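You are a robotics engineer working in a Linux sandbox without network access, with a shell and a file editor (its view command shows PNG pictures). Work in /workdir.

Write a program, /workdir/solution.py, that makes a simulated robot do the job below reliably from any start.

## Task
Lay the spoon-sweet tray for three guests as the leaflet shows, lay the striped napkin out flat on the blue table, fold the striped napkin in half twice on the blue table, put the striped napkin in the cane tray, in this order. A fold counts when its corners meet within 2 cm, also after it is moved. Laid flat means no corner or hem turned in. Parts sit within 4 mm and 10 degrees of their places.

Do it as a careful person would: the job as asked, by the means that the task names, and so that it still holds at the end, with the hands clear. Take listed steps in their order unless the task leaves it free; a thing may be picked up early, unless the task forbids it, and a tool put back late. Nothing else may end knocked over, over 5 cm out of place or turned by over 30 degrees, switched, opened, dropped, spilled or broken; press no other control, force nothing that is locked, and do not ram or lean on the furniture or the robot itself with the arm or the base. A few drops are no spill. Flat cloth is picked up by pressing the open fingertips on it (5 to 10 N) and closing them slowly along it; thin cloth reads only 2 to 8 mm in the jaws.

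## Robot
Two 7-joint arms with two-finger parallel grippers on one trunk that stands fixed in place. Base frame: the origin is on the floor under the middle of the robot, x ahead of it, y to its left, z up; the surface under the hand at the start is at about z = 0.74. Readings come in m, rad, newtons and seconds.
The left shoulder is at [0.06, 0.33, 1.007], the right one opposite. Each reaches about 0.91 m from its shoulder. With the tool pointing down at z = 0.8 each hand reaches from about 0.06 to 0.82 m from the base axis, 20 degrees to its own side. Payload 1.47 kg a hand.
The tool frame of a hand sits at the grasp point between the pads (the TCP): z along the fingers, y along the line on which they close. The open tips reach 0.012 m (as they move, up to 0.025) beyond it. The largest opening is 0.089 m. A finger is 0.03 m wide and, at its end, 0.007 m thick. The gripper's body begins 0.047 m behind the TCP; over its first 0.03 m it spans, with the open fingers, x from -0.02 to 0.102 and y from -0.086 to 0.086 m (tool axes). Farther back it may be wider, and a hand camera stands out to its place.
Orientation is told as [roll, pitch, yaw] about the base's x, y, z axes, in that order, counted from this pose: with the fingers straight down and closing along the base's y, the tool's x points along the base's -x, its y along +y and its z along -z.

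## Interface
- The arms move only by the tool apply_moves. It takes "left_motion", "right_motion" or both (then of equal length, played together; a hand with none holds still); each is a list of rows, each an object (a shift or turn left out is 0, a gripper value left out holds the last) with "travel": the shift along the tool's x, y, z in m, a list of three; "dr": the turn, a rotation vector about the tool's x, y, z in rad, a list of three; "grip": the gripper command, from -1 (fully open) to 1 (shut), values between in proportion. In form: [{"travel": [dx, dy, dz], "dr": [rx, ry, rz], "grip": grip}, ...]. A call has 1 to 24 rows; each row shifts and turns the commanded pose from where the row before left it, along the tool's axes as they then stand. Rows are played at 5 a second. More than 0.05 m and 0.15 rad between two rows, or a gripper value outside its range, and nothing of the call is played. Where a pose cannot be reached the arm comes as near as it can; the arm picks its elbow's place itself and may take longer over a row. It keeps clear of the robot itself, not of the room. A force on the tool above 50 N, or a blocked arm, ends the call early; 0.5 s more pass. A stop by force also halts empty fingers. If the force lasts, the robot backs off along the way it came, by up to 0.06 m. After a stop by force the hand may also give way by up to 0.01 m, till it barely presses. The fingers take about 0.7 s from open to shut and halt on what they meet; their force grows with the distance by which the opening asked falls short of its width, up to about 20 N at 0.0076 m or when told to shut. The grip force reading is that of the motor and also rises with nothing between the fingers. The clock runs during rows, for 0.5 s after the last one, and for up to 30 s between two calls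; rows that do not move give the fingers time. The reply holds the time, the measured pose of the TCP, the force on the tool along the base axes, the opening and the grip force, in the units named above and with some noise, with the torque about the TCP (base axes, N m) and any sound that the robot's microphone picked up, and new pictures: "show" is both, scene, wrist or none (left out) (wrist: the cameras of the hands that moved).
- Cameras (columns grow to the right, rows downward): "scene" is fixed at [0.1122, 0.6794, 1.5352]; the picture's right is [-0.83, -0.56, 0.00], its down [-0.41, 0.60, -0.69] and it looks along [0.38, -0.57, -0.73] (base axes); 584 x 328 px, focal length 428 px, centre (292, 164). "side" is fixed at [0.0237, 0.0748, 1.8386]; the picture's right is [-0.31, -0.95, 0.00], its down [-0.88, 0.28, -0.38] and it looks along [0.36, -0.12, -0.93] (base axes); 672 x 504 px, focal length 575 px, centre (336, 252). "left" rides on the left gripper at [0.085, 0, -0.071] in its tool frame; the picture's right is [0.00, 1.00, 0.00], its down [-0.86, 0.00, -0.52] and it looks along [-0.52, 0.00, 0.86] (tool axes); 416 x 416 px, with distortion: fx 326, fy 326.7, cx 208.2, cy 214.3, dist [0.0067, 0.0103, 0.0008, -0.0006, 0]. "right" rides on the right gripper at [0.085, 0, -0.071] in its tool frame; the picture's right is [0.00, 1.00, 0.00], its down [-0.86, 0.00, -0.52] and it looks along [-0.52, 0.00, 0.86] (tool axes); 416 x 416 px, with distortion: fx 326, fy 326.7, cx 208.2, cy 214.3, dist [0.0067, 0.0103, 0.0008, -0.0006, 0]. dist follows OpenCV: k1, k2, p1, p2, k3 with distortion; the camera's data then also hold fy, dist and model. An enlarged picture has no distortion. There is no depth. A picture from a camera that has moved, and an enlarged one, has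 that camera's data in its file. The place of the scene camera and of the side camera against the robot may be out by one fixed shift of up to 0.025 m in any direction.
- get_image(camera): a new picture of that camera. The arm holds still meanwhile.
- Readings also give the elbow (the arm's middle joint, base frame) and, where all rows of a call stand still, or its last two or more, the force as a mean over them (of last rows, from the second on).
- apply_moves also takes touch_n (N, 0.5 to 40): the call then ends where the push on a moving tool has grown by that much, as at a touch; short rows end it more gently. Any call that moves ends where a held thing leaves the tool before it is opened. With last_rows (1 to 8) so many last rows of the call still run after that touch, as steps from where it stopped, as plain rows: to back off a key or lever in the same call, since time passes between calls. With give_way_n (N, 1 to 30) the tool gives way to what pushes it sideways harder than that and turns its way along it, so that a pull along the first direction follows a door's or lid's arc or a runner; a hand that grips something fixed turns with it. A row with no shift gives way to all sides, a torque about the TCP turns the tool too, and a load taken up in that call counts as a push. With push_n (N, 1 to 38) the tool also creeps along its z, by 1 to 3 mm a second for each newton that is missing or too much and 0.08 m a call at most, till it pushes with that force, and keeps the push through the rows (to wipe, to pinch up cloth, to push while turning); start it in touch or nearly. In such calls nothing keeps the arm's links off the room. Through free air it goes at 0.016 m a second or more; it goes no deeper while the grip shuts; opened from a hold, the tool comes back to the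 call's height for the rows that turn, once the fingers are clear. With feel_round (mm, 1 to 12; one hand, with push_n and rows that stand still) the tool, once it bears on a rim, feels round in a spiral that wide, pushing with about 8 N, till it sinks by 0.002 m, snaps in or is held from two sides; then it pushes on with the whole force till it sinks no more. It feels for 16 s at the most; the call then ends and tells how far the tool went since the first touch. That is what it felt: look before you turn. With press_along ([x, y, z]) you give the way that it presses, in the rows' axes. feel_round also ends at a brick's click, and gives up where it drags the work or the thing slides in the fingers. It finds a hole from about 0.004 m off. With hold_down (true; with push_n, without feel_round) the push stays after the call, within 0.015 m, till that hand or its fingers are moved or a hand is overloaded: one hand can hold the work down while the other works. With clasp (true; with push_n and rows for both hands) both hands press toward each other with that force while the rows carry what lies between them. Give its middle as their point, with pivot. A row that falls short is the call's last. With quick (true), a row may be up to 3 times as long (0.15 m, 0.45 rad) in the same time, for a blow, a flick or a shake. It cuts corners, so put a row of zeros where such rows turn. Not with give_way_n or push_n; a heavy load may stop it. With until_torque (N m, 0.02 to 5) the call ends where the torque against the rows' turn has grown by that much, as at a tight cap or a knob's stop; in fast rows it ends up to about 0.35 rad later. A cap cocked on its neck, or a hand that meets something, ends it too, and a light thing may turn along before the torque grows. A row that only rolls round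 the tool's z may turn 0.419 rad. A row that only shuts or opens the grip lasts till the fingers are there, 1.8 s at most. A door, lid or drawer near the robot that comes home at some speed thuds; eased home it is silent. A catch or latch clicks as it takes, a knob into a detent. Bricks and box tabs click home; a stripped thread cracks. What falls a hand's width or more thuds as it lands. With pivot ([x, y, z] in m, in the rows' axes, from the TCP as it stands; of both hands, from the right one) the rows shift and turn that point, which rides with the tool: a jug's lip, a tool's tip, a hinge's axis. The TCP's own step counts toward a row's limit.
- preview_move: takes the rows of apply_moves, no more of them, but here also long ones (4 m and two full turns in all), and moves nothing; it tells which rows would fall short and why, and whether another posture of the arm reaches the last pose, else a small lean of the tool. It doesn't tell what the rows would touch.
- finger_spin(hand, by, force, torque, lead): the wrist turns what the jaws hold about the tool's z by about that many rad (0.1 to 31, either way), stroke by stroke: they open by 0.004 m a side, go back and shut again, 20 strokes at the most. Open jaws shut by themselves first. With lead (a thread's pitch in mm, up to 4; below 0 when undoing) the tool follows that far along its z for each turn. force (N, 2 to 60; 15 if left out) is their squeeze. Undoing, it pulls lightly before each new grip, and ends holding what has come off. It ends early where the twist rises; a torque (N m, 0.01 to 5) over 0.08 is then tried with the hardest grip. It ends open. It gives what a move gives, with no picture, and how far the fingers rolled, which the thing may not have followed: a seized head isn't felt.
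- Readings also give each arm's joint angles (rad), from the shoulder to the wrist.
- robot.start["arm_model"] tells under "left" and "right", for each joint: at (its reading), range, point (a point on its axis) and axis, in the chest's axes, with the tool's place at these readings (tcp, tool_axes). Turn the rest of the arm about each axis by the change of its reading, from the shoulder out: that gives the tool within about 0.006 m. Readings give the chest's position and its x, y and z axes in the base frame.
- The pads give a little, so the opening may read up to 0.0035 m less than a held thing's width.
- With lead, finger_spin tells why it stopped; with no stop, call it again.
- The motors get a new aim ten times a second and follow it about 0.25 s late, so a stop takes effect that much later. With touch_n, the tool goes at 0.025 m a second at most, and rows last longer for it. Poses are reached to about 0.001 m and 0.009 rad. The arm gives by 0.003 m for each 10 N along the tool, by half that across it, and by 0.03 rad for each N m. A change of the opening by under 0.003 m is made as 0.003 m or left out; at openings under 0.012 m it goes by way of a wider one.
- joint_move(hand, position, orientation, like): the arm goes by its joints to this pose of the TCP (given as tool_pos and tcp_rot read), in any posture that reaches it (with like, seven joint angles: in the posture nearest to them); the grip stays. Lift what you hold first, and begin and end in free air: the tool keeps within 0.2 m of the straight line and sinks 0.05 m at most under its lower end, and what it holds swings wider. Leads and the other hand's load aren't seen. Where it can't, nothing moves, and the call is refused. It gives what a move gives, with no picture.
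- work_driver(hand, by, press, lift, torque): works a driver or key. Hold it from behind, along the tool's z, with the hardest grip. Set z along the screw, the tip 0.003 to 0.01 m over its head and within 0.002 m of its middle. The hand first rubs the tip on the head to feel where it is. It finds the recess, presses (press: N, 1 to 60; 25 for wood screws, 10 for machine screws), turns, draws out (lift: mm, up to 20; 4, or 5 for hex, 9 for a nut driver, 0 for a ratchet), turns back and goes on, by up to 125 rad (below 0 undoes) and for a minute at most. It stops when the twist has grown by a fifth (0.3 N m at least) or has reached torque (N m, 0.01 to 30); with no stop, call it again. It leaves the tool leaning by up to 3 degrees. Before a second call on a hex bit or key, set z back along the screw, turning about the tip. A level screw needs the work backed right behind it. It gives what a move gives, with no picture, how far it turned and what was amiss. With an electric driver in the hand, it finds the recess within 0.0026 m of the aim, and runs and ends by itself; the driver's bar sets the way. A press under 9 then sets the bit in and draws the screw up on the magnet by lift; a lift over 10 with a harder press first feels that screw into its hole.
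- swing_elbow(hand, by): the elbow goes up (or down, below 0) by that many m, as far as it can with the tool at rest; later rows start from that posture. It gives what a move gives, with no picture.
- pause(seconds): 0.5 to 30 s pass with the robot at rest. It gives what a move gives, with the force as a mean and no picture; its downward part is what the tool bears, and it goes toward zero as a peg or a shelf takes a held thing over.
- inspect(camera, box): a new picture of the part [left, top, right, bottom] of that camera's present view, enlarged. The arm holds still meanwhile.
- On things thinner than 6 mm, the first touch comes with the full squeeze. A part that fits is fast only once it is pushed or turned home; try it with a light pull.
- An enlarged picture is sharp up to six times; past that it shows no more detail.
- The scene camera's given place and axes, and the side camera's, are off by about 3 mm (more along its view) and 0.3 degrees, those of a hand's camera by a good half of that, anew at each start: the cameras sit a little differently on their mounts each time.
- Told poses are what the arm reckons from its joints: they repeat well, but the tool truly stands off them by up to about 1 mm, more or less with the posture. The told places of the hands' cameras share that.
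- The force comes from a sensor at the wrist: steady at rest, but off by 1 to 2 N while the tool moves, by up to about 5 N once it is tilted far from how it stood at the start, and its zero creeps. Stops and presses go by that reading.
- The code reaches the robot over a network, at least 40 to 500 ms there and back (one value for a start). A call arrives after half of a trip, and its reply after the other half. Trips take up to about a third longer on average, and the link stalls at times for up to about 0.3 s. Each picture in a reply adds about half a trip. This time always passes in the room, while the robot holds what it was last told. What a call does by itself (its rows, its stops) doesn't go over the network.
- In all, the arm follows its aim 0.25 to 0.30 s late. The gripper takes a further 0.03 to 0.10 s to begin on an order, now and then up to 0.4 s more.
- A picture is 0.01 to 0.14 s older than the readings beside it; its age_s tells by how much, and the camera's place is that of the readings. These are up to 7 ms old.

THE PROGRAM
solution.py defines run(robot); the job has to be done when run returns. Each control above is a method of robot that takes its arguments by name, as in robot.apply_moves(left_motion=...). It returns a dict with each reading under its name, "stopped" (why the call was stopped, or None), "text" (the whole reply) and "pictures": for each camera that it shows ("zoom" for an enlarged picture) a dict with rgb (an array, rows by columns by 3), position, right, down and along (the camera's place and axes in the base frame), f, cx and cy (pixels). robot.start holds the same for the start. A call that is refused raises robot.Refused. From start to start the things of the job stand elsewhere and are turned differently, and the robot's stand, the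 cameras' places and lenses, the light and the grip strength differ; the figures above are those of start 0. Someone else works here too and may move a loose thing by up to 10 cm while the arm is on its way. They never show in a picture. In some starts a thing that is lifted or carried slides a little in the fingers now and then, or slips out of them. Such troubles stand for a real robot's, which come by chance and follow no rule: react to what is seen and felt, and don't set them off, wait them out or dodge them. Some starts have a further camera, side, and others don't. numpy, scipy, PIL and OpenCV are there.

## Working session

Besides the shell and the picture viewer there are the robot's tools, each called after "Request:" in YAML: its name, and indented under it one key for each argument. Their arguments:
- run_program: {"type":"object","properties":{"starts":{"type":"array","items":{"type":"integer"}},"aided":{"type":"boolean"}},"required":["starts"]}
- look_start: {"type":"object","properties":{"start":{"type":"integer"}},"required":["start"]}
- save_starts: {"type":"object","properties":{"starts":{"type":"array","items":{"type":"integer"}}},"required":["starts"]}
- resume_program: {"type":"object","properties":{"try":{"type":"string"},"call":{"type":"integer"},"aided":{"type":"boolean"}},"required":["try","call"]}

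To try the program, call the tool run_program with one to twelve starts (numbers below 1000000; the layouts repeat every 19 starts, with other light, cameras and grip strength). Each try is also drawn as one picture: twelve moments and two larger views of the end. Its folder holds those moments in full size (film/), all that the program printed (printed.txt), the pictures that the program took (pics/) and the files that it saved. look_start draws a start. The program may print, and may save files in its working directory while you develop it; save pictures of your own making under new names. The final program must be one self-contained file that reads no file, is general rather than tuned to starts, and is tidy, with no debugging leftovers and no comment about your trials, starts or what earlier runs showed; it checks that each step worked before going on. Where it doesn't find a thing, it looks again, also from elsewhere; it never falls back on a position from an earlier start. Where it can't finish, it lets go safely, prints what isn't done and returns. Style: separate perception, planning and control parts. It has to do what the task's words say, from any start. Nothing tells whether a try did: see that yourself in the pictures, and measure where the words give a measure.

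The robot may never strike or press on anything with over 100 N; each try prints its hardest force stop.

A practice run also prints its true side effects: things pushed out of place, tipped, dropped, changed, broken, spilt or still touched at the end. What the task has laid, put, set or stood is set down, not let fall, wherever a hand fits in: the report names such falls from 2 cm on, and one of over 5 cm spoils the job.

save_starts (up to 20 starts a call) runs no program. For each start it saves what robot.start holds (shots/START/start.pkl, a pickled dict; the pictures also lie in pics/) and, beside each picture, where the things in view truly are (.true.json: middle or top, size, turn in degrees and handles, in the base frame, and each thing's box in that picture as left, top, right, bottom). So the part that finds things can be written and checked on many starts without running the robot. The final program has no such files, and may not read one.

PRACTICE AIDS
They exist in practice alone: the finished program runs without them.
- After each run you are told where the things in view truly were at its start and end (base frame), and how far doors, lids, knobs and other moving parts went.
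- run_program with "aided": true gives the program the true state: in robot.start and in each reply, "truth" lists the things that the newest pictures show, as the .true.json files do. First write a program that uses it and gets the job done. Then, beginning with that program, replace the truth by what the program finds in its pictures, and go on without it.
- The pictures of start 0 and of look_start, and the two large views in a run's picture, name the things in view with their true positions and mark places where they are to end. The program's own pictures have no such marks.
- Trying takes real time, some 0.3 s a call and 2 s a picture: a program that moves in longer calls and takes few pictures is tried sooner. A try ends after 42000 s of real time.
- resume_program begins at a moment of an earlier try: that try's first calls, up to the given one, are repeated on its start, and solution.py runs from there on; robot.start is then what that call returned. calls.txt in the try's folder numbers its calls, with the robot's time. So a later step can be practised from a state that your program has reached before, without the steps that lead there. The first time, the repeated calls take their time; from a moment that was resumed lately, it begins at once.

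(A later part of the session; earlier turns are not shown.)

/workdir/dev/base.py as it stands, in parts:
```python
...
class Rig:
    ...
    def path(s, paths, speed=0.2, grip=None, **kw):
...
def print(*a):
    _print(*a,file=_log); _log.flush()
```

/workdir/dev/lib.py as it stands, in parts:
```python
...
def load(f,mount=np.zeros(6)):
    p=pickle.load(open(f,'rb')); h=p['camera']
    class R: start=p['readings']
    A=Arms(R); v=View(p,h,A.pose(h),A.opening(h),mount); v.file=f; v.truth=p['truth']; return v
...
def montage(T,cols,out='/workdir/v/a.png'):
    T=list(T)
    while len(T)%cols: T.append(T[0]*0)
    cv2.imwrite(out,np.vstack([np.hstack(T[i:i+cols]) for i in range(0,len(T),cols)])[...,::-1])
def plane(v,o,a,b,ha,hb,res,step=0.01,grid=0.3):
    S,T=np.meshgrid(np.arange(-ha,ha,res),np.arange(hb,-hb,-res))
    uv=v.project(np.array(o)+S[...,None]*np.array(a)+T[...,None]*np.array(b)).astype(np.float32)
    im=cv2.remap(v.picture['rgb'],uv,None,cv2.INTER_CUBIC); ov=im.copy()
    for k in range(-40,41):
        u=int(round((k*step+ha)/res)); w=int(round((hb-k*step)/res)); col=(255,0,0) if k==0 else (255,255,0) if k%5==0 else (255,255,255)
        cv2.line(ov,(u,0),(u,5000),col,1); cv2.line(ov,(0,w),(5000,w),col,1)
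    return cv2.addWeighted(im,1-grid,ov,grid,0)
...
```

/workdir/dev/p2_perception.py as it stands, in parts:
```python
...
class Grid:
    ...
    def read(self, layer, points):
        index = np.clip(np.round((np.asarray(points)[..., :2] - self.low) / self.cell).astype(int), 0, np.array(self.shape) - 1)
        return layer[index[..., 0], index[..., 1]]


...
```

```bash
cd /workdir/dev; cat p6_napkin.py xg.py debug.py build.py cl.py mock.py ed.py lib.py
```

```text
OPT = dict(rounds=22, run=0.01, lag=0.03, sag=0.012, wipe=4, again=False)


class NapkinFolder:
    """Spreads the napkin, folds it twice and lays it in the cane tray."""

    def __init__(self, bench):
        self.bench, self.arms, self.scene = bench, bench.arms, bench.scene
        self.site = self.basket_home = self.spine = None
        self.last_held, self.wiped, self.last_share, self.stalls = [], [], None, 0

    def tidy_away(self):
        self.make_room()
        try:
            self.fold_and_stow()
        finally:
            persist("the cane tray is not back in its place", self.slide_basket, self.basket_home)

    def fold_and_stow(self):
        """Goes on from each shape that looks right, and back to spreading from any other."""
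        folds = 0
        for _ in range(OPT['rounds']):
            cloth = self.view()
            try:
                if not cloth.lies_folded(folds):
                    folds = 0
                    self.flatten(cloth)
                elif folds < 2:
                    self.fold(cloth, folds)
                    folds += 1
                elif OPT['again']:
                    folds = 0
                    self.stow(cloth)
                    note('ALL DONE')
                    self.fetch(stripes_in(self.find_basket(), self.scene))
                else:
                    return self.stow(cloth)
            except Setback as setback:
                note('SETBACK', setback)
                continue
        raise Trouble("the napkin is not " + ("laid flat and folded", "folded twice", "in the cane tray")[folds])

    def make_room(self):
        """Chooses where the napkin is to lie, and slides the cane tray away from there for the time being."""
        bench, scene = self.bench, self.scene
        bench.take_turn("right")
        bench.calibrate("right", scene.basket)
        others = [solid for solid in scene.solids() if solid is not scene.basket]
        self.site, self.basket_home = plan_site(scene.table, others), scene.basket.xy.copy()
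        note('SITE', self.site.xy, self.site.yaw)
        aside = scene.basket.xy + plan_shift(scene.basket, self.site, scene.table, others)
        persist("the cane tray is in the napkin's way", self.slide_basket, aside)

    def find_basket(self):
        bench, scene = self.bench, self.scene
        bench.take_turn("right")
        bench.travel("right", overview_pose("right", scene.basket.xy, 0.33), MAX_OPENING)
        view = bench.look("right")
        if not scene.refresh(view, scene.basket):
            bench.survey()
            raise Setback("the cane tray is not where it was")
        return view

    def slide_basket(self, goal):
        arms, bench, basket = self.arms, self.bench, self.scene.basket
        for _ in range(3):
            self.find_basket()
            basket = self.scene.basket
            shift = goal - basket.xy
            if np.linalg.norm(shift) < 0.012:
                return
            grasp = rim_grasp(basket, shift, [solid for solid in self.scene.solids() if solid is not basket])
            bench.travel("right", grasp.at_height(0.08), 0.022)
            arms.go("right", grasp.at_height(0.055))
            if arms.go("right", grasp, touch_n=5) == "done":
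                arms.set_opening(["right"], 0.0, rows=4)
                note('RIM', arms.opening("right"), shift)
                if arms.opening("right") > 0.003:
                    arms.go("right", arms.pose("right").moved(shift), speed=0.1)
                    basket.xy = basket.xy + arms.pose("right").xy - grasp.xy
                arms.set_opening(["right"], 0.016)
            arms.go("right", arms.pose("right").at_height(0.09))
        raise Setback("it does not follow the hand")

    def view(self):
        """Looks down on the napkin, from other places again until all of it is in the picture."""
        bench, scene = self.bench, self.scene
        for turn in (0.0, 0.0, 0.7, -0.7, 0.0):
            bench.take_turn("right")
            bench.travel("right", overview_pose("right", scene.napkin, 0.46, turn), MAX_OPENING)
            self.arms.unwind("right")
            cloth = Cloth([bench.look("right")], Grid.around(scene.napkin, 0.3, 0.001), scene)
            if cloth.found:
                scene.napkin = cloth.centre
            else:
                bench.survey()
            if cloth.whole:
                note('CLOTH', cloth, self.arms.robot.n)
                return cloth
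        raise Trouble("the napkin is not to be seen in full")

    def touch_down(self, hand):
        """Lowers the fingertips until they touch close over the table."""
        for _ in range(3):
            self.arms.go(hand, self.arms.pose(hand).at_height(0.015), speed=0.02, touch_n=2)
            if self.arms.pose(hand).height < TIP_LENGTH + 0.007:
                break

    def work_jaws(self, shifts, opening, push, rows):
        """Opens or shuts jaws that press on the table, while the hands shift over it."""
        arms = self.arms
        for hand in shifts:
            self.touch_down(hand)
        ramps = {hand: np.linspace(grip_command(arms.opening(hand)), grip_command(opening), rows + 1)[1:] for hand in shifts}
        steps = {hand: [*(shift @ arms.pose(hand).R[:2, :2] / rows).tolist(), 0.0] for hand, shift in shifts.items()}
        arms.play({hand: [STILL] * int(push / 5 + 1) + [{"grip": float(grip), "travel": steps[hand]} for grip in ramp]
                   for hand, ramp in ramps.items()}, push_n=push)

    def come_over(self, cloth, poses, opening):
        """Brings the hands close over poses on the cloth, if it still lies as it was seen."""
        hands = sorted(poses, reverse=True)
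        for hand in hands:
            self.bench.travel(hand, poses[hand].at_height(0.13 if reach_margin(hand, poses[hand]) > 0.02 else 0.075), opening)
        if cloth and not cloth.agrees_with(self.bench.look(hands[0]), self.scene):
            raise Setback("it was moved")
        self.arms.follow({hand: [poses[hand].at_height(0.042)] for hand in hands}, speed=0.12)

    def pinch_up(self, cloth, carry, thickness=0.0006):
        """Pinches the cloth where a carry begins."""
        arms, hands, style = self.arms, list(carry.pinches), next(iter(carry.pinches.values())).style
        self.come_over(cloth, {hand: carry.start_pose(hand) for hand in hands}, style.opening)
        self.work_jaws({hand: pinch.shift for hand, pinch in carry.pinches.items()}, 0.0, style.push, 8)
        for _ in range(3):
            unshut = [hand for hand in hands if arms.squeeze(hand) < 10]
            if unshut:
                arms.set_opening(unshut, 0.0, rows=3, push_n=style.push)
        note('PINCH', *['%s%.1f' % (hand[0], 1000 * arms.opening(hand)) for hand in hands], carry.margin, style)
        if min(arms.opening(hand) for hand in hands) < thickness:
            self.undo_pinches(carry)
            raise Setback("the jaws missed it")

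    def undo_pinches(self, carry):
        """Opens the jaws on the table, so that the cloth between the fingers lies flat again."""
        shifts = {hand: -turn2(self.arms.pose(hand).yaw - carry.start_pose(hand).yaw) @ pinch.shift
                  for hand, pinch in carry.pinches.items()}
        self.work_jaws(shifts, next(iter(carry.pinches.values())).style.opening, 3, 6)
        self.rise(shifts)

    def rise(self, hands):
        self.arms.follow({hand: [self.arms.pose(hand).moved(up=0.07)] for hand in hands}, speed=0.15)

    def trace(self, carry, lines, speed=0.15):
        """Takes the hands along lines, also on from where a call ended early."""
        ways = carry.poses(lines)
        lead = next(iter(ways))
        while ways[lead]:
            outcome = self.arms.follow(ways, speed)
            if outcome in ("done", "blocked"):
                break
            note('TRACE', outcome)
            nearest = np.argmin([dist(pose.p, self.arms.pose(lead).p) for pose in ways[lead]])
            ways = {hand: way[max(nearest, 1):] for hand, way in ways.items()}

    def stretch(self, carry):
        """Draws the hands apart until the hem between them is taut, and gives the span at which it just is not."""
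        arms = self.arms
        arms.follow(carry.poses(carry.down[:1]), speed=0.012, touch_n=2)
        tips = [arms.pose(hand).p + TIP_LENGTH * arms.pose(hand).R[:, 2] for hand in HANDS]
        taut = (arms.force("right") - arms.force("left")) @ unit(tips[0] - tips[1]) / 2
        note('SPAN', carry.up[-1].span, dist(*tips), taut)
        return dist(*tips) - 0.003 - 0.001 * np.clip(taut, 0, 10)

    def flatten(self, cloth):
        """Wipes a flaw out of a napkin that is nearly flat, turns it over where that did not help, and spreads any other."""
        flaw = cloth.flaw()
        if cloth.share > 0.94 and DEEPEST_FLAWS[0] <= flaw.depth < 0.028:
            wipe = plan_wipe(flaw, self.scene.solids())
            if wipe.margin > 0 and all(dist(flaw.xy, spot) > 0.04 for spot in self.wiped):
                return self.wipe(cloth, flaw, wipe)
            hems = [hem for hem in hems_of(cloth) if dist(hem.middle, flaw.xy) > 0.24]
            doubling = plan_doubling(cloth, hems, 0.17, FOLD_STYLES[0], self.site, self.scene.table, self.scene.solids())
            if doubling and doubling.carry.margin > -0.002:
                return self.turn_over(cloth, doubling)
        self.spread(cloth)

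    def wipe(self, cloth, flaw, carry):
        (hand, pinch), = carry.pinches.items()
        note('WIPE', hand, flaw, carry.margin)
        self.come_over(cloth, {hand: carry.start_pose(hand)}, 0.0)
        self.work_jaws({hand: pinch.shift}, pinch.style.opening, pinch.style.push, 10)
        self.rise([hand])
        self.wiped.append(flaw.xy)

    def turn_over(self, cloth, doubling):
        """Lays the napkin with its free hem upside down, for the next spreading to take it by that hem."""
        carry, spine = doubling.carry, doubling.hem.moved(-doubling.way * 0.17, 0)
        note('FLIP', carry.down[-1], carry.margin)
        self.pinch_up(cloth, carry)
        self.trace(carry, carry.up + carry.down + doubling.upper_lines(doubling.hem.moved(-doubling.way * 0.07, 0)))
        self.undo_pinches(carry)
        self.scene.napkin, self.last_held, self.wiped, self.last_share = self.site.xy, [spine.end(hand) for hand in HANDS], [], 0.4

    def spread(self, cloth):
        """Lays the napkin out by two of its tips, or else by one. Where that brings no gain, the pinch is varied."""
        first, self.wiped = self.last_share is None, []
        self.stalls = 0 if first or cloth.share > min(self.last_share + 0.06, 0.85) else self.stalls + 1
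        self.last_share = cloth.share
        style = OTHER_STYLES[(self.stalls - 1) % len(OTHER_STYLES)] if self.stalls else PLAIN
        carry = None if first or self.stalls % 4 == 3 else self.choose_spreading(cloth, style)
        if carry:
            self.pinch_up(cloth, carry)
            self.last_held = [carry.down[-1].end(hand) for hand in HANDS]
            self.trace(carry, carry.up, 0.18)
            span = self.stretch(carry)
            self.trace(carry, [replace(line, span=span) for line in carry.down])
        else:
            tip = max(cloth.tips(), key=lambda tip: min(tip.turn, 1.0) + 2 * tip.likeness * (not first) - 8 * dist(tip.xy, (0.2, 0.0)))
            carry = plan_tug(cloth, tip, style, 0.3 if self.stalls > 1 or cloth.share < 0.3 else 0.0, self.site, self.scene.solids())
            note('TUG', tip, carry.down[0], carry.margin)
            self.pinch_up(cloth, carry)
            self.last_held = []
            self.trace(carry, carry.up + carry.down, 0.15)
        self.undo_pinches(carry)
        self.scene.napkin = self.site.xy

    def choose_spreading(self, cloth, style):
        """The carry by the likeliest hem that both hands reach, rather not the one that was held last."""
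        def merit(pair):
            again = sum(any(dist(tip.xy, spot) < 0.07 for spot in self.last_held) for tip in pair)
            return edge_merit(cloth, *pair) - 0.3 * again

        pairs = [pair for pair in itertools.permutations(cloth.tips(), 2) if merit(pair) > -0.5
                 and abs(wrap(Line.between(pair[0].xy, pair[1].xy).yaw - self.site.yaw)) < 2.1]
        for left, right in sorted(pairs, key=merit, reverse=True):
            carry = plan_spreading(cloth, left, right, style, self.site, self.scene.solids())
            note('EDGE', left, right, merit((left, right)), carry.margin)
            if carry.margin > -0.002:
                return carry

    def fold(self, cloth, folds):
        """Lays the lower half, and then the held hem on the free one as the hands' cameras see that."""
        scene = self.scene
        doubling = plan_doubling(cloth, hems_of(cloth), NAPKIN_SIDE / 2, FOLD_STYLES[folds], self.site, scene.table, scene.solids())
        if not doubling:
            self.spread(cloth)
            raise Setback("it lies out of reach")
        carry, hem = doubling.carry, doubling.hem
        note('FOLD', carry.up[0], carry.down[-1], carry.margin, doubling.way)
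        self.pinch_up(cloth, carry, (0.0006, 0.0026)[folds])
        self.trace(carry, carry.up + carry.down, 0.12)
        for step in range(3):
            line = doubling.upper_lines(hem)[step]
            self.trace(carry, [line], 0.08)
            hem = self.free_hem(doubling, hem, line)
        self.trace(carry, doubling.upper_lines(hem)[2:], 0.05)
        self.undo_pinches(carry)
        self.spine = bearing(-doubling.way * heading(hem.yaw))
        scene.napkin, self.last_held, self.last_share = hem.moved(-doubling.way * 0.07, 0).middle, [], 1.0

    def free_hem(self, doubling, hem, line):
        """Where the free hem lies, with the hands on a line over the napkin; as it was thought to if it is not seen."""
        corners = [corner_near(self.bench.look(hand).without([doubling.hanging_part(line)]), hem.end(hand),
                               unit(hem.end(hand) - hem.moved(-doubling.way * hem.span / 2, 0).middle), self.scene) for hand in HANDS]
        note('HEM', hem, line, corners)
        shifts = [corner - hem.end(hand) for hand, corner in zip(HANDS, corners) if corner is not None]
        if len(shifts) == 2 and abs(dist(*corners) - hem.span) < 0.025:
            return Line.between(*corners)
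        return replace(hem, middle=hem.middle + min(shifts, key=np.linalg.norm)) if shifts else hem

    def stow(self, cloth):
        scene = self.scene

        def planned():
            return plan_stowing(cloth, self.spine, scene.basket, [solid for solid in scene.solids() if solid is not scene.basket])

        self.find_basket()
        carry = planned()
        note('STOW', carry.down[-1], carry.margin)
        self.pinch_up(cloth, carry, 0.003)
        self.trace(carry, carry.up, 0.1)
        before = scene.basket.xy
        hanging = Thing(Kind("napkin", (0.03, 0.07), 0.0, 0.1), carry.up[-1].middle, carry.up[-1].yaw, 0.04)
        scene.refresh(self.bench.look("right"), scene.basket, [hanging], least_shift=0.012)
< truncated lines 286-292 >
...ipes.xy)))
        if not lies_stowed(stripes, scene.basket):
            self.fetch(stripes)
            raise Setback("it does not lie folded in the cane tray")

    def fetch(self, stripes):
        """Takes the napkin back to its site, if it lies on the cane tray."""
        if stripes:
            carry = plan_fetching(stripes, self.scene.basket, self.site, self.scene.solids())
            self.pinch_up(None, carry)
            self.trace(carry, carry.up + carry.down)
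            self.undo_pinches(carry)

_view = NapkinFolder.view
def _vary(self):
    c = _view(self)
    OPT.update(brake=random.choice((1.5, 2.5, 4)), draw=random.choice((12, 18)), glide=random.choice((0.05, 0.09)), run=random.choice((0.02, 0.045)))
    FOLD_STYLES[1] = random.choice([Style(0.05, 20), Style(0.044, 20), Style(0.055, 14), Style(0.05, 28)])
    note('OPT', *['%s=%s' % (k, OPT[k]) for k in ('brake', 'draw', 'glide', 'run')])
    return c
NapkinFolder.view = _vary
def run(robot):
    random.seed(ticket()); OPT.update(rounds=24, again=True)
    B = Bench(robot); B.survey()
    try: TrayLayer(B).lay()
    except Trouble as t: note('TROUBLE', t)
    note('TRAY DONE', robot.n); robot.tag = 'cloth'
    try: NapkinFolder(B).tidy_away()
    except Trouble as t: note('TROUBLE', t)
    for hand in HANDS: B.park(hand)

# ---- debug wrapper (not in the final program)
import pickle as _pk, time as _time, builtins as _bi, traceback as _tb
_log = open('log.txt', 'w'); _T0 = _time.time()
def note(*a):
    if a and a[0] == 'HANG':
        if OPT.get('watch'):
            r = a[1]; A = Arms(r); A.readings = r.last; m = (A.pose('left').p + A.pose('right').p) / 2 - [0, 0, 0.14]; p = _SPY[0].start0
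            d = m - p['position']; u = p['cx'] + p['f'] * (d @ p['right']) / (d @ p['along']); v = p['cy'] + p['f'] * (d @ p['down']) / (d @ p['along'])
            try: r.inspect(camera='scene', box=[int(max(u - 85, 0)), int(max(v - 85, 0)), int(min(u + 85, 584)), int(min(v + 85, 328))]); note('SNAP hang', r.n)
            except Exception as e: note(e)
        return
    if a and a[0] == 'CLOTH':
        c = a[1]; t = [t for t in _SPY[0].truth or [] if t['name'] == 'striped napkin']; C = np.array(t[0]['own_corners']) if t else None
        return note('SNAP view', a[2], 'share %.2f' % c.share, 'box', np.round(2000 * np.sort(c.box().kind.half)).astype(int), 'd', round(1000 * c.flaw().depth),
                    *(['T', t[0]['lies_open'], [round(dist(C[i], C[j]) * 1000) for i, j in ((0, 1), (1, 2), (2, 3), (3, 0), (0, 2), (1, 3))], 'z', np.round((C[:, 2] - .74) * 1000).astype(int)] if t else []))
    with np.printoptions(precision=4, suppress=True, linewidth=200):
        _bi.print(*[round(x, 4) if isinstance(x, float) else x for x in a], file=_log); _log.flush()
Pose.__repr__ = lambda s: 'P(%.4f %.4f h%.4f y%.2f l%.2f,%.2f)' % (s.p[0], s.p[1], s.p[2]-TABLE_Z, s.yaw, *s.lean)
class Spy:
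    def __init__(s, robot):
        s._r = robot; s.start = robot.start; s.Refused = robot.Refused; s.n = 0; s.last = robot.start; s.truth = robot.start.get('truth'); s.tag = ''; s.start0 = robot.start.get('pictures', {}).get('scene')
    def __getattr__(s, name):
        f = getattr(s._r, name)
        def call(**kw):
            rep = f(**kw); s.n += 1
            import sys
            fr = sys._getframe(1); chain = []
            while fr and len(chain) < 9: chain.append(fr.f_code.co_name); fr = fr.f_back
            chain = [c for c in chain if c not in ('play', 'follow', 'go', 'picture', 'run', '_run', '<module>', '_run_code', '_run_module_as_main','<listcomp>','<genexpr>')][:3]
            if 'time_s' in rep:
                s.last = rep; A = Arms(s); A.readings = rep
                hs = [h for h in HANDS if h + '_motion' in kw or kw.get('hand') == h] or (list(HANDS) if name == 'pause' else [])
                ex = [l[:30]+'..'+l[-80:] if 'reach' in l else l[:75] for l in rep['text'].split('\n') if not l.startswith(('time_s','left_','right_','chest','left joints','right joints','stops so'))]
                ex = ['touch' if 'force on the tool changed' in e else e for e in ex]
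                note('  #%d t%.0f/%.0f %s' % (s.n, rep['time_s'], _time.time()-_T0, '<'.join(chain)), *['%s %r F%s w%.4f g%.0f' % (h[0].upper(), A.pose(h), str(rep[h+'_ft_force']).replace(' ',''), rep[h+'_width'], rep[h+'_grip_force']) for h in hs], *ex)
            for k, p in rep.get('pictures', {}).items():
                s.truth = rep.get('truth')
                _pk.dump(dict(p, truth=rep.get('truth'), camera=kw.get('camera'), box=kw.get('box'), readings={a: b for a, b in s.last.items() if a.startswith(('left_', 'right_', 'time'))}, chain=chain), open('c%03d.pkl' % s.n, 'wb'))
                nap = [t for t in rep.get('truth') or [] if t['name'] == 'striped napkin']
                note('  #%d pic %s %s' % (s.n, kw.get('camera'), '<'.join(chain)), *([str(nap[0]['own_corners']).replace(' ',''), nap[0]['lies_open']] if nap and s.tag == 'cloth' else []))
            return rep
        return call
_refresh = Scene.refresh
def _spy_refresh(self, view, thing, held=(), **kw):
    masked = view.without([o for o in (*self.upright(), *held) if o is not thing]); before = (thing.xy, thing.yaw)
    r = _refresh(self, view, thing, held, **kw)
    n = _SPY[0].n; _pk.dump(dict(n=n, kind=thing.kind.name, before=before, after=(thing.xy, thing.yaw), lift=thing.lift, clear=np.packbits(masked.clear), eye=view.eye, axes=view.axes, ok=r), open('f%03d_%s.pk' % (n, thing.kind.name[-4:]), 'wb'))
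    return r
Scene.refresh = _spy_refresh
_align = Scene.align_tray
def _spy_align(self, view, landmark, held):
    masked = view.without([*self.upright(), held]); b = self.tray.xy; r = _align(self, view, landmark, held); n = _SPY[0].n
    _pk.dump(dict(n=n, kind=landmark.kind.name, radius=landmark.kind.radius, before=(landmark.xy, landmark.yaw), after=(landmark.xy + self.tray.xy - b, landmark.yaw), lift=0, clear=np.packbits(masked.clear), eye=view.eye, axes=view.axes, ok=r), open('f%03d_align.pk' % n, 'wb'))
    return r
Scene.align_tray = _spy_align
_SPY = []
_run = run
def run(robot):
    try:
        _SPY.append(Spy(robot)); return _run(_SPY[0])
    except Exception:
        note(_tb.format_exc()); raise

Tip.__repr__ = lambda s: 'Tip(%.3f %.3f t%.1f l%.2f)' % (*s.xy, s.turn, s.likeness)
Line.__repr__ = lambda s: 'Line(%.3f %.3f y%.2f s%.3f h%.3f)' % (*s.middle, s.yaw, s.span, s.height)
def ticket():
    import os
    for i in range(100):
        try: os.close(os.open('/workdir/dev/tickets/%d' % i, os.O_CREAT | os.O_EXCL)); return i
        except FileExistsError: pass
def save(name, *things):
    _pk.dump(things, open(name, 'wb'))
import sys,glob,re
args=sys.argv[1:]
src=''.join(open(f).read() for f in sorted(glob.glob('/workdir/dev/p[0-9]*.py'),key=lambda f:f.replace('_','0')))
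if 'final' in args:
    src=re.sub(r'(?m)^\s*note\(.*\)\n','',src)
else:
    for a in args: src+='\n'+open(a).read()
    src+=open('/workdir/dev/debug.py').read()
open('/workdir/solution.py','w').write(src)
compile(src,'solution.py','exec')
# compact cloth log: cl.py 'run*'
import sys,glob,re
for d in sorted(glob.glob('/workdir/runs/'+sys.argv[1]),key=lambda s:int(s.split('start')[-1])):
    out=[]; on=False; opt={}
    for l in open(d+'/log.txt'):
        w=l.split()
        if l.startswith('TRAY DONE'): on=True
        if l.startswith('TROUBLE'): out.append('!'+l[8:50].strip())
        if not on: continue
        if l.startswith('OPT'): opt=dict(x.split('=') for x in w[1:])
        if l.startswith('SNAP view'):
            s=float(w[4]); m=re.search(r'box \[ ?(\d+) +(\d+)\] d (-?\d+)(?: T ([\d.]+) \[(.*?)\])?',l); D=sorted(map(int,m[5].split(','))) if m[5] else [0]*6
            x='d'+m[3] if s>0.85 else 'e%d[%s,%s]d%s'%(D[1],m[1],m[2],m[3]) if D[1]<50 and D[2]>220 else 'E%d[%s,%s]d%s'%(D[5],m[1],m[2],m[3]) if D[5]<90 else ''
            out.append('| #%s %d%s'%(w[2],round(s*100),x))
        elif l.startswith('SMOOTH'): out.append('SM(%s/%s)'%(opt.get('brake'),opt.get('draw')))
        elif l.startswith('TUG'): out.append('HI' if re.search(r'h0\.3',l) else 'tug')
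        elif l.startswith('FOLD'): out.append('FOLD(%s/%s)'%(opt.get('glide','')[2:],opt.get('run','')[2:]))
        elif l.startswith('STOW'): out.append('STOW')
        elif l.startswith('PINCH'):
            m=re.search(r'opening=([\d.]+), push=(\d+), cover=([\d.]+), inset=([\d.]+), turn=([\d.]+)',l)
            k={('0.038','6'):'',('0.038','3'):'L',('0.038','4'):'A',('0.05','10'):'F',('0.044','3'):'I',('0.044','7'):'',('0.06','8'):''}.get((m[1],m[2]),'%s/%s:'%(m[1][3:],m[2]))
            out.append(k+'/'.join(x[1:] for x in w[1:3] if x[0] in 'lr'))
        elif l.startswith('SETBACK'): out.append('x'+w[-2][:4]+w[-1][:4])
        elif l.startswith('ALL'): out.append('DONE')
        elif l.startswith('TRACE'): out.append('t:'+w[1])
        elif l.startswith('Traceback'): out.append('CRASH')
    print(d.split('start')[-1],' '.join(out)); print()
# kinematic stand-in, only to catch exceptions
import sys; sys.path.insert(0,'/workdir/dev')
from t5 import *
import lib
class Mock:
    class Refused(Exception): pass
    def __init__(s,v):
        s.start=dict(v.picture['readings']); s.r=dict(s.start); s.v=v; s.n=0; s.floor=0.026; s.held=0.002; s.calls=[]
    def put(s,h,p,R):
        s.r[h+'_tool_pos']=list(p); s.r[h+'_tcp_rot']=list(Rotation.from_matrix(R@TOOL_DOWN).as_euler('xyz'))
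        P=Pose.from_axes(p,R,0); j=list(s.r[h+'_joint angles']); j[6]=(arm_posture(h,P)[2]-np.pi)*SIDE[h]; j[2]=0; s.r[h+'_joint angles']=j
    def apply_moves(s,touch_n=None,**kw):
        s.n+=1; s.r=dict(s.r,stopped=None,text=''); L=set()
        for h in HANDS:
            rows=kw.get(h+'_motion')
            if rows is None: continue
            assert 1<=len(rows)<=24; L.add(len(rows))
            p=np.array(s.r[h+'_tool_pos']); R=Rotation.from_euler('xyz',s.r[h+'_tcp_rot']).as_matrix()@TOOL_DOWN
            for r in rows:
                t=np.array(r.get('travel',[0,0,0])); d=np.array(r.get('dr',[0,0,0.])); assert np.linalg.norm(t)<=0.05 and np.linalg.norm(d)<=0.15 and abs(r.get('grip',0))<=1 and len(t)==3,r
                p=p+R@t; R=R@rotation(d)
                if 'grip' in r: s.r[h+'_width']=max((1-r['grip'])/2*MAX_OPENING,s.held); s.r[h+'_grip_force']=20*(r['grip']>0.95)
                if touch_n and p[2]-TABLE_Z<s.floor: p[2]=TABLE_Z+s.floor; s.r['stopped']='as was asked'; break
            s.put(h,p,R); s.calls.append((h,Pose.from_axes(p,R,0),reach_margin(h,Pose.from_axes(p,R,0))))
        assert len(L)==1
        return s.r
    def get_image(s,camera): return {'pictures':{camera:s.v.picture}}
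    def pause(s,**k): return s.r
    swing_elbow=joint_move=pause
def setup(d,n):
    for l in open(d+'/log.txt'):
        if l.startswith('SITE'): x=[float(a) for a in re.findall(r'-?\d+\.\d*',l)]; site=Thing(NAPKIN,np.array(x[:2]),x[2])
    v=load(f'{d}/c{n:03d}.pkl'); t=[t for t in v.truth if t['name']=='striped napkin'][0]
    S=scene_of(d); S.loose=[]; S.seated=[(k,p) for k in (JAR,GLASS,DISH) for p in POCKETS[k.name]]; S.forks_in_block=[]; S.forks_in_rack=list(SLOTS)
    S.basket.xy=S.basket.xy+plan_shift(S.basket,site,S.table,[q for q in S.solids() if q is not S.basket])
    B=Bench(Mock(v)); B.scene=S; F=NapkinFolder(B); F.site=site
    return F,Cloth([v],Grid.around(t['centre'][:2],0.28,0.001),S)
if __name__=='__main__':
    d='/workdir/runs/031_start160'
    F,c=setup(d,486); F.flatten(c)
    F,c=setup(d,347); F.flatten(c); F.flatten(c)
    for i in range(5): F.flatten(c)
    F,c=setup(d,401); F.fold(c,FOLD_STYLES[0])
    F,c=setup(d,416); F.fold(c,FOLD_STYLES[1]); print(F.arms.robot.n)
    F.find_basket=lambda: F.bench.look('right'); F.arms.robot.held=0.01; F.scene.refresh=lambda *a,**k: True
    try: F.stow(setup(d,431)[1])
    except Setback as e: print(e)
    F.fetch(Thing(NAPKIN,F.scene.basket.xy))
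def sub(f,a,b,n=1):
    f='/workdir/dev/'+f; s=open(f).read(); assert s.count(a)>=1,(f,a); open(f,'w').write(s.replace(a,b) if n==0 else s.replace(a,b,n))
def cut(f,a,b,new):
    f='/workdir/dev/'+f; s=open(f).read(); i=s.index(a); j=s.index(b,i) if b else len(s); open(f,'w').write(s[:i]+new+s[j:])
import glob,pickle,sys,os
_src=''.join(open(f).read() for f in sorted(glob.glob('/workdir/dev/p[0-9]*.py'),key=lambda f:f.replace('_','0')))
def note(*a): print(*a)
exec(compile(_src,'src','exec'))
np.set_printoptions(precision=4,suppress=True,linewidth=200)
def load(f,mount=np.zeros(6)):
    p=pickle.load(open(f,'rb')); h=p['camera']
    class R: start=p['readings']
    A=Arms(R); v=View(p,h,A.pose(h),A.opening(h),mount); v.file=f; v.truth=p['truth']; return v
def views(d,mount=np.zeros(6)): return [load(f,mount) for f in sorted(glob.glob(f'/workdir/runs/{d}/c*.pkl'))]
def known(V,name):
    o={}
    for v in V:
        for t in v.truth or []:
            if t['name']==name and 'centre' in t: o[tuple(t['centre'])]=t
    return list(o.values())
def montage(T,cols,out='/workdir/v/a.png'):
    T=list(T)
    while len(T)%cols: T.append(T[0]*0)
    cv2.imwrite(out,np.vstack([np.hstack(T[i:i+cols]) for i in range(0,len(T),cols)])[...,::-1])
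def plane(v,o,a,b,ha,hb,res,step=0.01,grid=0.3):
    S,T=np.meshgrid(np.arange(-ha,ha,res),np.arange(hb,-hb,-res))
    uv=v.project(np.array(o)+S[...,None]*np.array(a)+T[...,None]*np.array(b)).astype(np.float32)
    im=cv2.remap(v.picture['rgb'],uv,None,cv2.INTER_CUBIC); ov=im.copy()
    for k in range(-40,41):
        u=int(round((k*step+ha)/res)); w=int(round((hb-k*step)/res)); col=(255,0,0) if k==0 else (255,255,0) if k%5==0 else (255,255,255)
        cv2.line(ov,(u,0),(u,5000),col,1); cv2.line(ov,(0,w),(5000,w),col,1)
    return cv2.addWeighted(im,1-grid,ov,grid,0)
def overlay(v,things,scale=1.0,label=''):
    im=v.picture['rgb'].copy(); im[v.clear==0]=(im[v.clear==0]*0.6+(0,0,60)).astype(np.uint8); im=cv2.resize(im,None,fx=scale,fy=scale,interpolation=cv2.INTER_CUBIC if scale>=1 else cv2.INTER_AREA)
    for t in things:
        (pts,nrm,h,rays),n=sight_edges(v,t,0.002); r=misfit(v,(pts,nrm,h,rays),t)
        for e in t.kind.edges:
            P=t.outward(e.points); N=e.normals@turn2(t.yaw).T; H=t.lift+e.height
            for u in v.project(lifted(P,H)): cv2.circle(im,tuple(((u+0.5)*scale).astype(int).tolist()),1,(255,0,0),-1)
        for u,a in zip(v.project(lifted(t.outward(pts),h+t.lift)),r): cv2.circle(im,tuple(((u+0.5)*scale).astype(int).tolist()),1,(0,255,0) if abs(a)<1.5 else (255,255,0),-1)
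    cv2.putText(im,v.file.split('/')[-1][:-4]+' '+label,(4,14),0,0.45,(255,255,0),1)
    return im
def refreshes(d,pat='*'):
    out=[]
    for f in sorted(glob.glob(f'/workdir/runs/{d}/f[0-9]*_{pat}.pk')):
        r=pickle.load(open(f,'rb')); v=load(f'/workdir/runs/{d}/c{r["n"]:03d}.pkl'); v.eye,v.axes=r['eye'],r['axes']
        m=copy.copy(v); m.clear=np.unpackbits(r['clear'])[:416*416].reshape(416,416); r['v'],r['m']=v,m; r['chain']=v.picture['chain']; out.append(r)
    return out
KINDS={k.name:k for k in (TRAY,JAR,GLASS,DISH,BLOCK,BASKET)}
```

```bash
cd /workdir/dev; cat t21.py; cat sum.sh; cd ../runs; grep -l "slipped" */log.txt | while read f; do echo "== $f"; grep -n "held thing\|left the tool" $f | head -2 | cut -c1-190; done 2>/dev/null | head -50
```

```text
# after each slip: the survey picture that shows the fallen part best
import sys,re; sys.path.insert(0,'/workdir/dev')
from lib import *
T=[]
for d in sorted(glob.glob('/workdir/runs/0[13][1235]*')):
    for l in open(d+'/log.txt'):
        if l.startswith('PLAN'): kind=l.split()[1]
        m=re.match(r'  #(\d+) .*(put|aim)<.* P\(([-\d.]+) ([-\d.]+) h([\d.]+).*held thing left',l)
        if not m: continue
        n=int(m[1]); xy=np.array([float(m[3]),float(m[4])]); best=None
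        for f in sorted(glob.glob(d+'/c*.pkl')):
            k=int(f[-7:-4])
            if not n<k<n+45: continue
            v=load(f); P=[t for t in v.truth or [] if kind in t['name'] and 'block' not in t['name'] and 'centre' in t]
            if not P: continue
            t=max(P,key=lambda t:(t.get('tilt',0)>8,-dist(t['centre'][:2],xy))); u=v.project(t['centre']); s=(t.get('tilt',0)>8,-round(dist(t['centre'][:2],xy),2),-np.abs(u-208).max())
            if best is None or s>best[0]: best=s,v,t,u,k
        if not best: continue
        s,v,t,u,k=best; print(d[-3:],kind,'#',n,k,'h',m[5],'moved %.3f'%dist(t['centre'][:2],xy),t)
        o=cv2.getRectSubPix(v.picture['rgb'],(130,130),tuple(map(float,u))); o=cv2.resize(o,None,fx=2,fy=2,interpolation=cv2.INTER_CUBIC); cv2.putText(o,d[-3:]+'#%d'%k,(3,13),0,0.45,(255,255,0),1); T.append(o)
montage(T,5)
for d in "$@"; do echo "== $d"; grep -h "DOWN\|SETBACK" $d/log.txt | sed 's/\[[^]]*\]//' | awk '/^DOWN/{printf "%s%.1f ", ($3==0?" "substr($2,1,1)":":""), $4*1000; next} {sub("SETBACK ",""); printf "[%s] ", $0}' | cut -c1-700; echo; done
== 015_start136/log.txt
== 015_start137/log.txt
== 015_start141/log.txt
132:  #102 t204/398 travel<aim<put L P(0.5284 0.4275 h0.1227 y3.32 l0.00,-0.00) F[0.2,0.1,-0.3] w0.0388 g0 stopped in row 1 (left hand): the held thing left the tool; the commanded p
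== 031_start163/log.txt
56:  #46 t107/157 put<seat_part<persist L P(0.3360 0.0695 h0.0995 y2.36 l0.00,-0.00) F[0.0,0.0,-0.7] w0.0396 g0 stopped in row 3 (left hand): the held thing left the tool; the commanded p
== 031_start165/log.txt
130:  #98 t205/236 travel<aim<put L P(0.4800 0.2597 h0.1652 y2.85 l0.00,0.01) F[-0.9,-0.2,0.0] w0.0385 g0 stopped in row 6 (left hand): the held thing left the tool; the commanded p
411:  #343 t633/650 travel<aim<put L P(0.5547 0.2755 h0.1648 y2.80 l-0.00,-0.00) F[-0.5,0.3,-0.2] w0.0385 g0 stopped in row 7 (left hand): the held thing left the tool; the commanded p
== 031_start166/log.txt
93:  #74 t158/202 put<seat_part<persist L P(0.3338 0.2650 h0.1152 y2.88 l0.00,-0.00) F[0.1,0.1,0.1] w0.0364 g0 stopped in row 3 (left hand): the held thing left the tool; the commanded p
== 031_start167/log.txt
78:  #67 t128/176 put<seat_part<persist L P(0.6201 0.3052 h0.0997 y2.53 l0.16,-0.12) F[0.0,0.4,0.1] w0.0400 g0 stopped in row 3 (left hand): the held thing left the tool; the commanded p
== 031_start168/log.txt
88:  #69 t122/178 travel<aim<put L P(0.6184 0.1621 h0.1451 y2.33 l-0.00,0.00) F[-0.1,0.4,-0.2] w0.0384 g0 stopped in row 7 (left hand): the held thing left the tool; the commanded p
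== 031_start170/log.txt
368:  #290 t416/467 travel<aim<put L P(0.5062 -0.0336 h0.2394 y1.68 l-0.01,0.00) F[0.6,0.2,-0.3] w0.0000 g23 heard: thud stopped in row 8 (left hand): the held thing left the tool; the comma
== 032_start180/log.txt
147:  #114 t207/305 put<seat_part<persist L P(0.4619 0.5009 h0.1148 y3.58 l0.00,0.00) F[0.0,0.3,-0.5] w0.0387 g0 stopped in row 3 (left hand): the held thing left the tool; the commanded p
557:  #452 t1023/1679 work_jaws<pinch_up<spread R P(0.3937 -0.0745 h0.0239 y2.07 l0.01,-0.01) F[-1.0,0.4,0.9] w0.0450 g0 stopped in row 4 (right hand): the held thing left the tool; the comm
```

```bash
cd /workdir/dev; cat t18.py; cd ../runs; bash ../dev/sum.sh 032_start17[2-9] 032_start18*  | cut -c1-420
```

```text
# fork holds: true fork in the tool frame at each aim picture, error of the slot's estimate, and the offset that worked
import sys,re; sys.path.insert(0,'/workdir/dev')
from lib import *
for d in sorted(glob.glob('/workdir/runs/'+sys.argv[1])):
    kind=None; out=''
    for l in open(d+'/log.txt'):
        if l.startswith('TRAY DONE'): break
        if l.startswith('PLAN'):
            kind=l.split()[1]
            if kind=='fork': out+='\n   %s t%s '%(re.search(r"hand='(\w)",l)[1],re.search(r'tilt=([-\d.]+)',l)[1])
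        if kind!='fork': continue
        m=re.match(r'  #(\d+) pic (\w+) look<aim',l)
        if m:
            n=int(m[1]); v=load(f'{d}/c{n:03d}.pkl'); F=[t for t in v.truth if t['name']=='sweet fork']
            f=max(F,key=lambda t:t['centre'][2]); c=(np.array(f['centre'])-v.tool.p)@v.tool.R*1000
            out+=' in[%.1f %.1f %.0f]'%tuple(c)
            if len(sys.argv)>2: print(f)
        if l.startswith('   align'): out+=' a'+l.split(']')[1].strip()[:4]
        if l.startswith('DOWN'):
            w=re.findall(r'-?\d+\.?\d*',l)
            if float(w[-1])<0.03: out+=' => #%s (%s %s)'%tuple(w[:3])
    print(d[-3:],out)
== 032_start172
 j:8.0  g:15.3 15.6 7.9  g:15.6 16.0 8.2  g:8.0 [the jaws missed it]  d:8.0  d:7.9  d:7.8  f:15.9  f:41.8 41.8 15.7  f:16.1 

== 032_start173
 j:8.1  g:8.2  g:7.7  g:8.2  d:8.1  d:8.2  d:8.1  f:42.0 16.1  f:15.7  f:15.9 

== 032_start174
 j:13.5 12.7 8.2  g:7.8  g:15.2 7.8  g:8.1  d:8.1  d:8.0  d:15.5 15.8 15.9 15.9 7.7  f:41.8 41.7 41.8 41.9 41.9 41.8 41.7 41.9 41.6 41.7 41.9 41.6 41.7 41.9 41.8 41.4 41.7 41.8 41.5 41.5 41.5 20.3  f:52.0 51.1 51.1 52.1 16.1  f:41.7 16.1 [the jaws missed it] 

== 032_start175
[the jaws missed it]  j:8.0  g:8.1  g:16.0 16.1 16.1 8.0  g:8.0  d:7.8  d:8.2  d:7.8  f:41.8 41.7 41.7 15.6  f:41.8 41.8 41.6 15.8  f:41.8 41.6 41.7 15.7 

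== 032_start176
 j:7.7  g:15.7 8.0  g:8.1  g:15.7 7.9  d:8.0  d:8.0  d:15.6 8.0  f:16.0  f:15.9  f:16.0 [the jaws missed it] [the jaws missed it] [the jaws missed it] 

== 032_start177
 j:7.9  g:15.8 8.2  g:8.2  g:8.1  d:8.0  d:7.9  d:8.3  f:42.3 42.1 42.0 42.1 42.0 42.0 42.0 41.8 42.1 41.8 41.9 41.8 41.8 41.8 41.8 15.8  f:15.6  f:16.0 

== 032_start178
 j:8.0  g:7.5  g:7.9  g:8.4  d:7.9  d:8.1  d:7.8  f:42.0 42.2 42.2 42.1 41.7 42.1 16.1  f:41.7 42.0 41.9 42.0 41.7 41.9 42.0 41.8 41.8 42.0 41.8 41.8 41.6 41.8 41.5 41.8 41.7 41.8 41.5 41.3 41.3 41.5 41.3 [it does not go in] [the jaws missed it] [the jaws missed it] [the jaws missed it] [the jaws missed it] [the jaws missed it] [the jaws missed it] [the jaws missed it] 

== 032_start179
 j:8.2  g:16.0 16.0 8.0  g:15.9 15.9 7.8  g:15.9 15.8 7.9  d:7.9  d:8.0 [the jaws missed it]  d:16.0 16.0 7.9  f:42.0 41.9 41.9 41.6 41.8 41.9 16.0  f:41.7 41.9 41.9 41.7 15.8  f:41.8 15.7 [the jaws missed it] [it does not lie folded in the cane tray] 

== 032_start180
 j:8.1  g:7.8  g:16.4 16.4 8.1 [it slipped in the fingers] [it is not where it was] [it is not to be seen] [it is not where it was] [it is not where it was] [it is not where it was] 

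== 032_start181
 j:8.2  g:15.5 8.1  g:15.5 7.7  g:15.9 8.2  d:8.4  d:8.1  d:15.7 15.0 15.9 15.3 15.4 15.2 15.0 15.3 15.6 13.7 15.3 14.4 13.3 15.8 16.2 12.9 15.9 15.0 15.7 13.2 11.7  f:42.1 42.0 42.1 42.0 41.9 42.1 41.9 42.0 41.9 15.9  f:42.3 16.4  f:16.2 

== 032_start182
 j:8.1  g:8.3  g:7.8  g:8.1 [the jaws missed it]  d:8.1  d:8.3 [the fingers met something] [the fingers met something] [the fingers met something] [the fingers met something] [the fingers met something] [the fingers met something] 

== 032_start183
 j:8.3  g:8.2  g:15.4 16.0 8.0  g:15.5 16.1 8.4  d:10.9  d:8.3  d:7.7  f:16.3  f:42.2 42.3 16.5  f:41.5 16.2 
```

```bash
cd /workdir/dev; cat > t22.py <<'E'
# fork tips in aim pictures, on the plane of the foot in the tool frame
import sys,re; sys.path.insert(0,'/workdir/dev')
from lib import *
T=[]
for d in sorted(glob.glob('/workdir/runs/'+sys.argv[1])):
    kind=None; M={}; k=0
    for l in open(d+'/log.txt'):
        if l.startswith('TRAY DONE'): break
        if l.startswith('mount'): M[l.split()[1]]=np.array([float(x) for x in re.findall(r'-?\d+\.\d*',l)[:6]])/1000
        if l.startswith('PLAN'): kind=l.split()[1]
        if kind!='fork': continue
        m=re.match(r'  #(\d+) pic (\w+) look<aim',l)
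        if m and k<int(sys.argv[2]):
            k+=1
            n=int(m[1]); v=load(f'{d}/c{n:03d}.pkl',M[m[2]]); F=[t for t in v.truth if t['name']=='sweet fork']
            f=max(F,key=lambda t:t['centre'][2]); c=(np.array(f['centre'])-v.tool.p)@v.tool.R
            o=plane(v,v.tool.p+v.tool.R[:,2]*(c[2]+0.052),v.tool.R[:,1],v.tool.R[:,0],0.02,0.025,0.0002,step=0.005,grid=0.15)
            cv2.putText(o,'%s#%d %.1f %.1f'%(d[-3:],n,c[0]*1000,c[1]*1000),(3,13),0,0.45,(255,255,0),1); T.append(o)
print(f)
montage(T,6)
E
python3 t22.py '032_start1[78][3-9]' 2
```

```text
{'name': 'sweet fork', 'centre': [0.539, 0.088, 0.894], 'size': [0.011, 0.011, 0.104], 'yaw': 89.0, 'tilt': 0, 'foot_top_z': [0.842, 0.946]}
```

View /workdir/v/a.png

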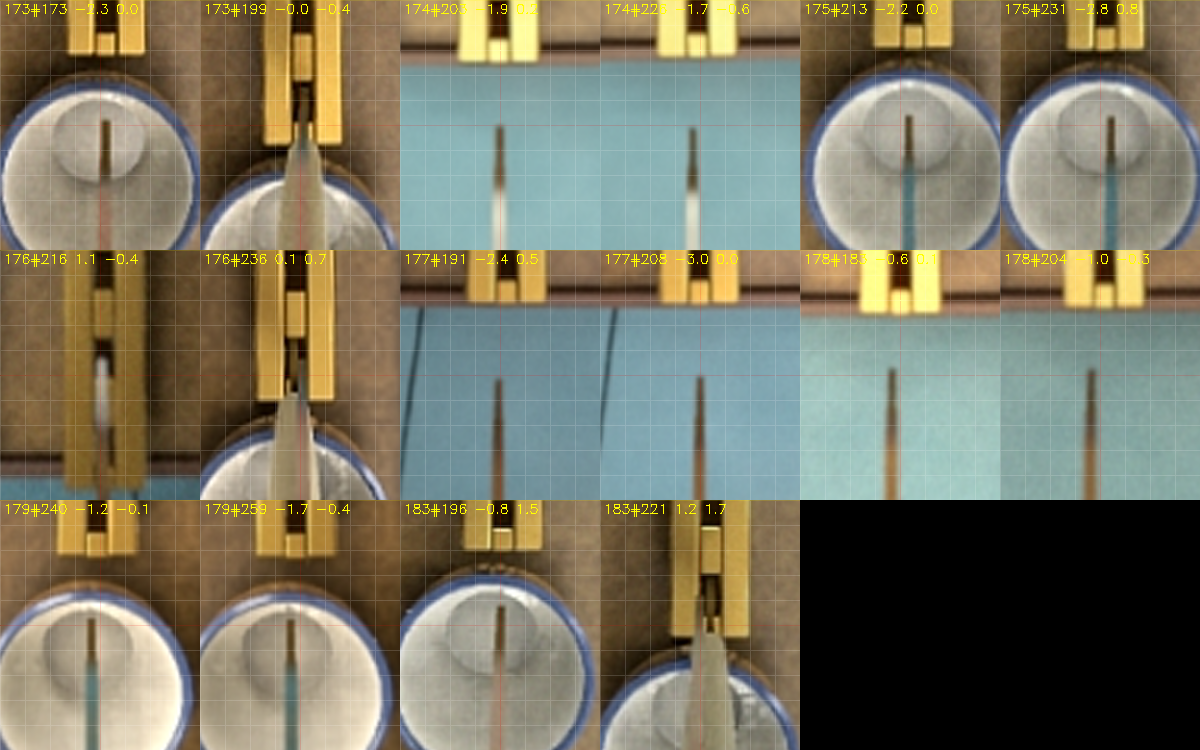

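```bash
cd /workdir/runs; python3 - <<'E'
import glob,re,collections
import numpy as np
R=collections.defaultdict(list)
for d in sorted(glob.glob('03[12]_*')+glob.glob('015_*')):
    L=open(d+'/log.txt').read().split('\n')
    for i,l in enumerate(L):
        if l.startswith('SEATED'):
            w=[float(x) for x in re.findall(r'-?\d+\.\d*(?:e-?\d+)?',l)]; sc=float(L[i-1].split()[-1]); R[l.split()[1]].append((round(sc,2),round(float(np.hypot(*w[:2])),1),d[-3:]))
for k,v in R.items():
    print(k,len(v),'low score',sorted(v)[:7],'far',sorted(v,key=lambda x:-x[1])[:6])
E
grep -n "PLAN\|SETBACK\|pick<" 032_start182/log.txt | sed -n '/dish/,$p' | tail -12 | cut -c1-230
```

```text
jar 33 low score [(0.53, 2.4, '181'), (0.56, 1.8, '130'), (0.59, 0.6, '180'), (0.72, 0.6, '141'), (0.75, 0.5, '172'), (0.78, 0.9, '161'), (0.81, 0.5, '160')] far [(0.53, 2.4, '181'), (0.97, 2.3, '170'), (0.91, 2.1, '164'), (0.81, 2.1, '175'), (0.97, 2.0, '144'), (0.56, 1.8, '130')]
glass 94 low score [(0.58, 0.7, '181'), (0.67, 0.8, '161'), (0.84, 1.5, '171'), (0.86, 1.0, '183'), (0.86, 1.5, '175'), (0.88, 0.3, '174'), (0.88, 0.6, '131')] far [(1.0, 1.8, '140'), (0.92, 1.8, '169'), (0.97, 1.8, '170'), (0.89, 1.8, '171'), (0.92, 1.8, '172'), (0.91, 1.8, '175')]
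dish 85 low score [(0.5, 3.8, '181'), (0.75, 0.3, '171'), (1.0, 0.2, '169'), (1.0, 0.3, '131'), (1.0, 0.3, '140'), (1.0, 0.3, '142'), (1.0, 0.3, '173')] far [(0.5, 3.8, '181'), (1.0, 2.8, '130'), (1.0, 2.4, '143'), (1.0, 2.4, '162'), (1.0, 2.2, '130'), (1.0, 2.1, '135')]
306:  #235 t371/431 pick<seat_part<persist R P(0.2268 0.2384 h0.1330 y4.26 l-0.00,-0.01) F[-0.2,-0.2,0.3] w0.0716 g0 right hand out of reach, appro..: row 1 (row 1: the arm would meet the other arm; short by 0.041 m and 0.07 rad)
307:  #236 t372/432 pick<seat_part<persist R P(0.2268 0.2384 h0.1330 y4.26 l-0.00,-0.01) F[-0.3,-0.1,0.3] w0.0716 g0 right hand out of reach, appro.. row 1 (row 1: the arm would meet the other arm; short by 0.041 m and 0.105 rad)
308:SETBACK the fingers met something
309:PLAN dish Transfer(hand='right', tilt=0.0, pick=P(0.2249 0.3195 h0.0395 y4.45 l-0.00,-0.00), place=P(0.5222 -0.0285 h0.0475 y4.08 l-0.00,-0.00), cost=np.float64(1.9959935777284297))
314:  #240 t376/435 pick<seat_part<persist R P(0.2267 0.2384 h0.1330 y4.26 l-0.00,-0.01) F[-0.3,-0.1,0.4] w0.0716 g0 right hand out of reach, appro..: row 1 (row 1: the arm would meet the other arm; short by 0.036 m and 0.07 rad)
315:  #241 t376/435 settle<pick<seat_part R P(0.2267 0.2384 h0.1330 y4.26 l-0.00,-0.01) F[-0.3,-0.2,0.4] w0.0716 g0 right hand out of reach, appro..n: row 1 (row 1: the arm would meet the other arm; short by 0.036 m and 0.0 rad)
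316:  #242 t377/436 settle<pick<seat_part R P(0.2268 0.2384 h0.1330 y4.26 l-0.00,-0.01) F[-0.2,-0.1,0.2] w0.0716 g0 right hand out of reach, appro..n: row 1 (row 1: the arm would meet the other arm; short by 0.036 m and 0.0 rad)
317:  #243 t378/436 settle<pick<seat_part R P(0.2268 0.2384 h0.1330 y4.26 l-0.00,-0.01) F[-0.3,0.0,0.4] w0.0716 g0 right hand out of reach, appro..n: row 1 (row 1: the arm would meet the other arm; short by 0.037 m and 0.0 rad)
318:  #244 t379/437 settle<pick<seat_part R P(0.2267 0.2384 h0.1330 y4.26 l-0.00,-0.01) F[-0.3,0.0,0.2] w0.0716 g0 right hand out of reach, appro..n: row 1 (row 1: the arm would meet the other arm; short by 0.037 m and 0.0 rad)
319:  #245 t380/438 pick<seat_part<persist R P(0.2267 0.2384 h0.1330 y4.26 l-0.00,-0.01) F[-0.4,-0.1,0.3] w0.0716 g0 right hand out of reach, appro..: row 1 (row 1: the arm would meet the other arm; short by 0.041 m and 0.07 rad)
320:  #246 t381/438 pick<seat_part<persist R P(0.2268 0.2384 h0.1330 y4.26 l-0.00,-0.01) F[-0.3,0.0,0.2] w0.0716 g0 right hand out of reach, appro.. row 1 (row 1: the arm would meet the other arm; short by 0.041 m and 0.105 rad)
321:SETBACK the fingers met something
```

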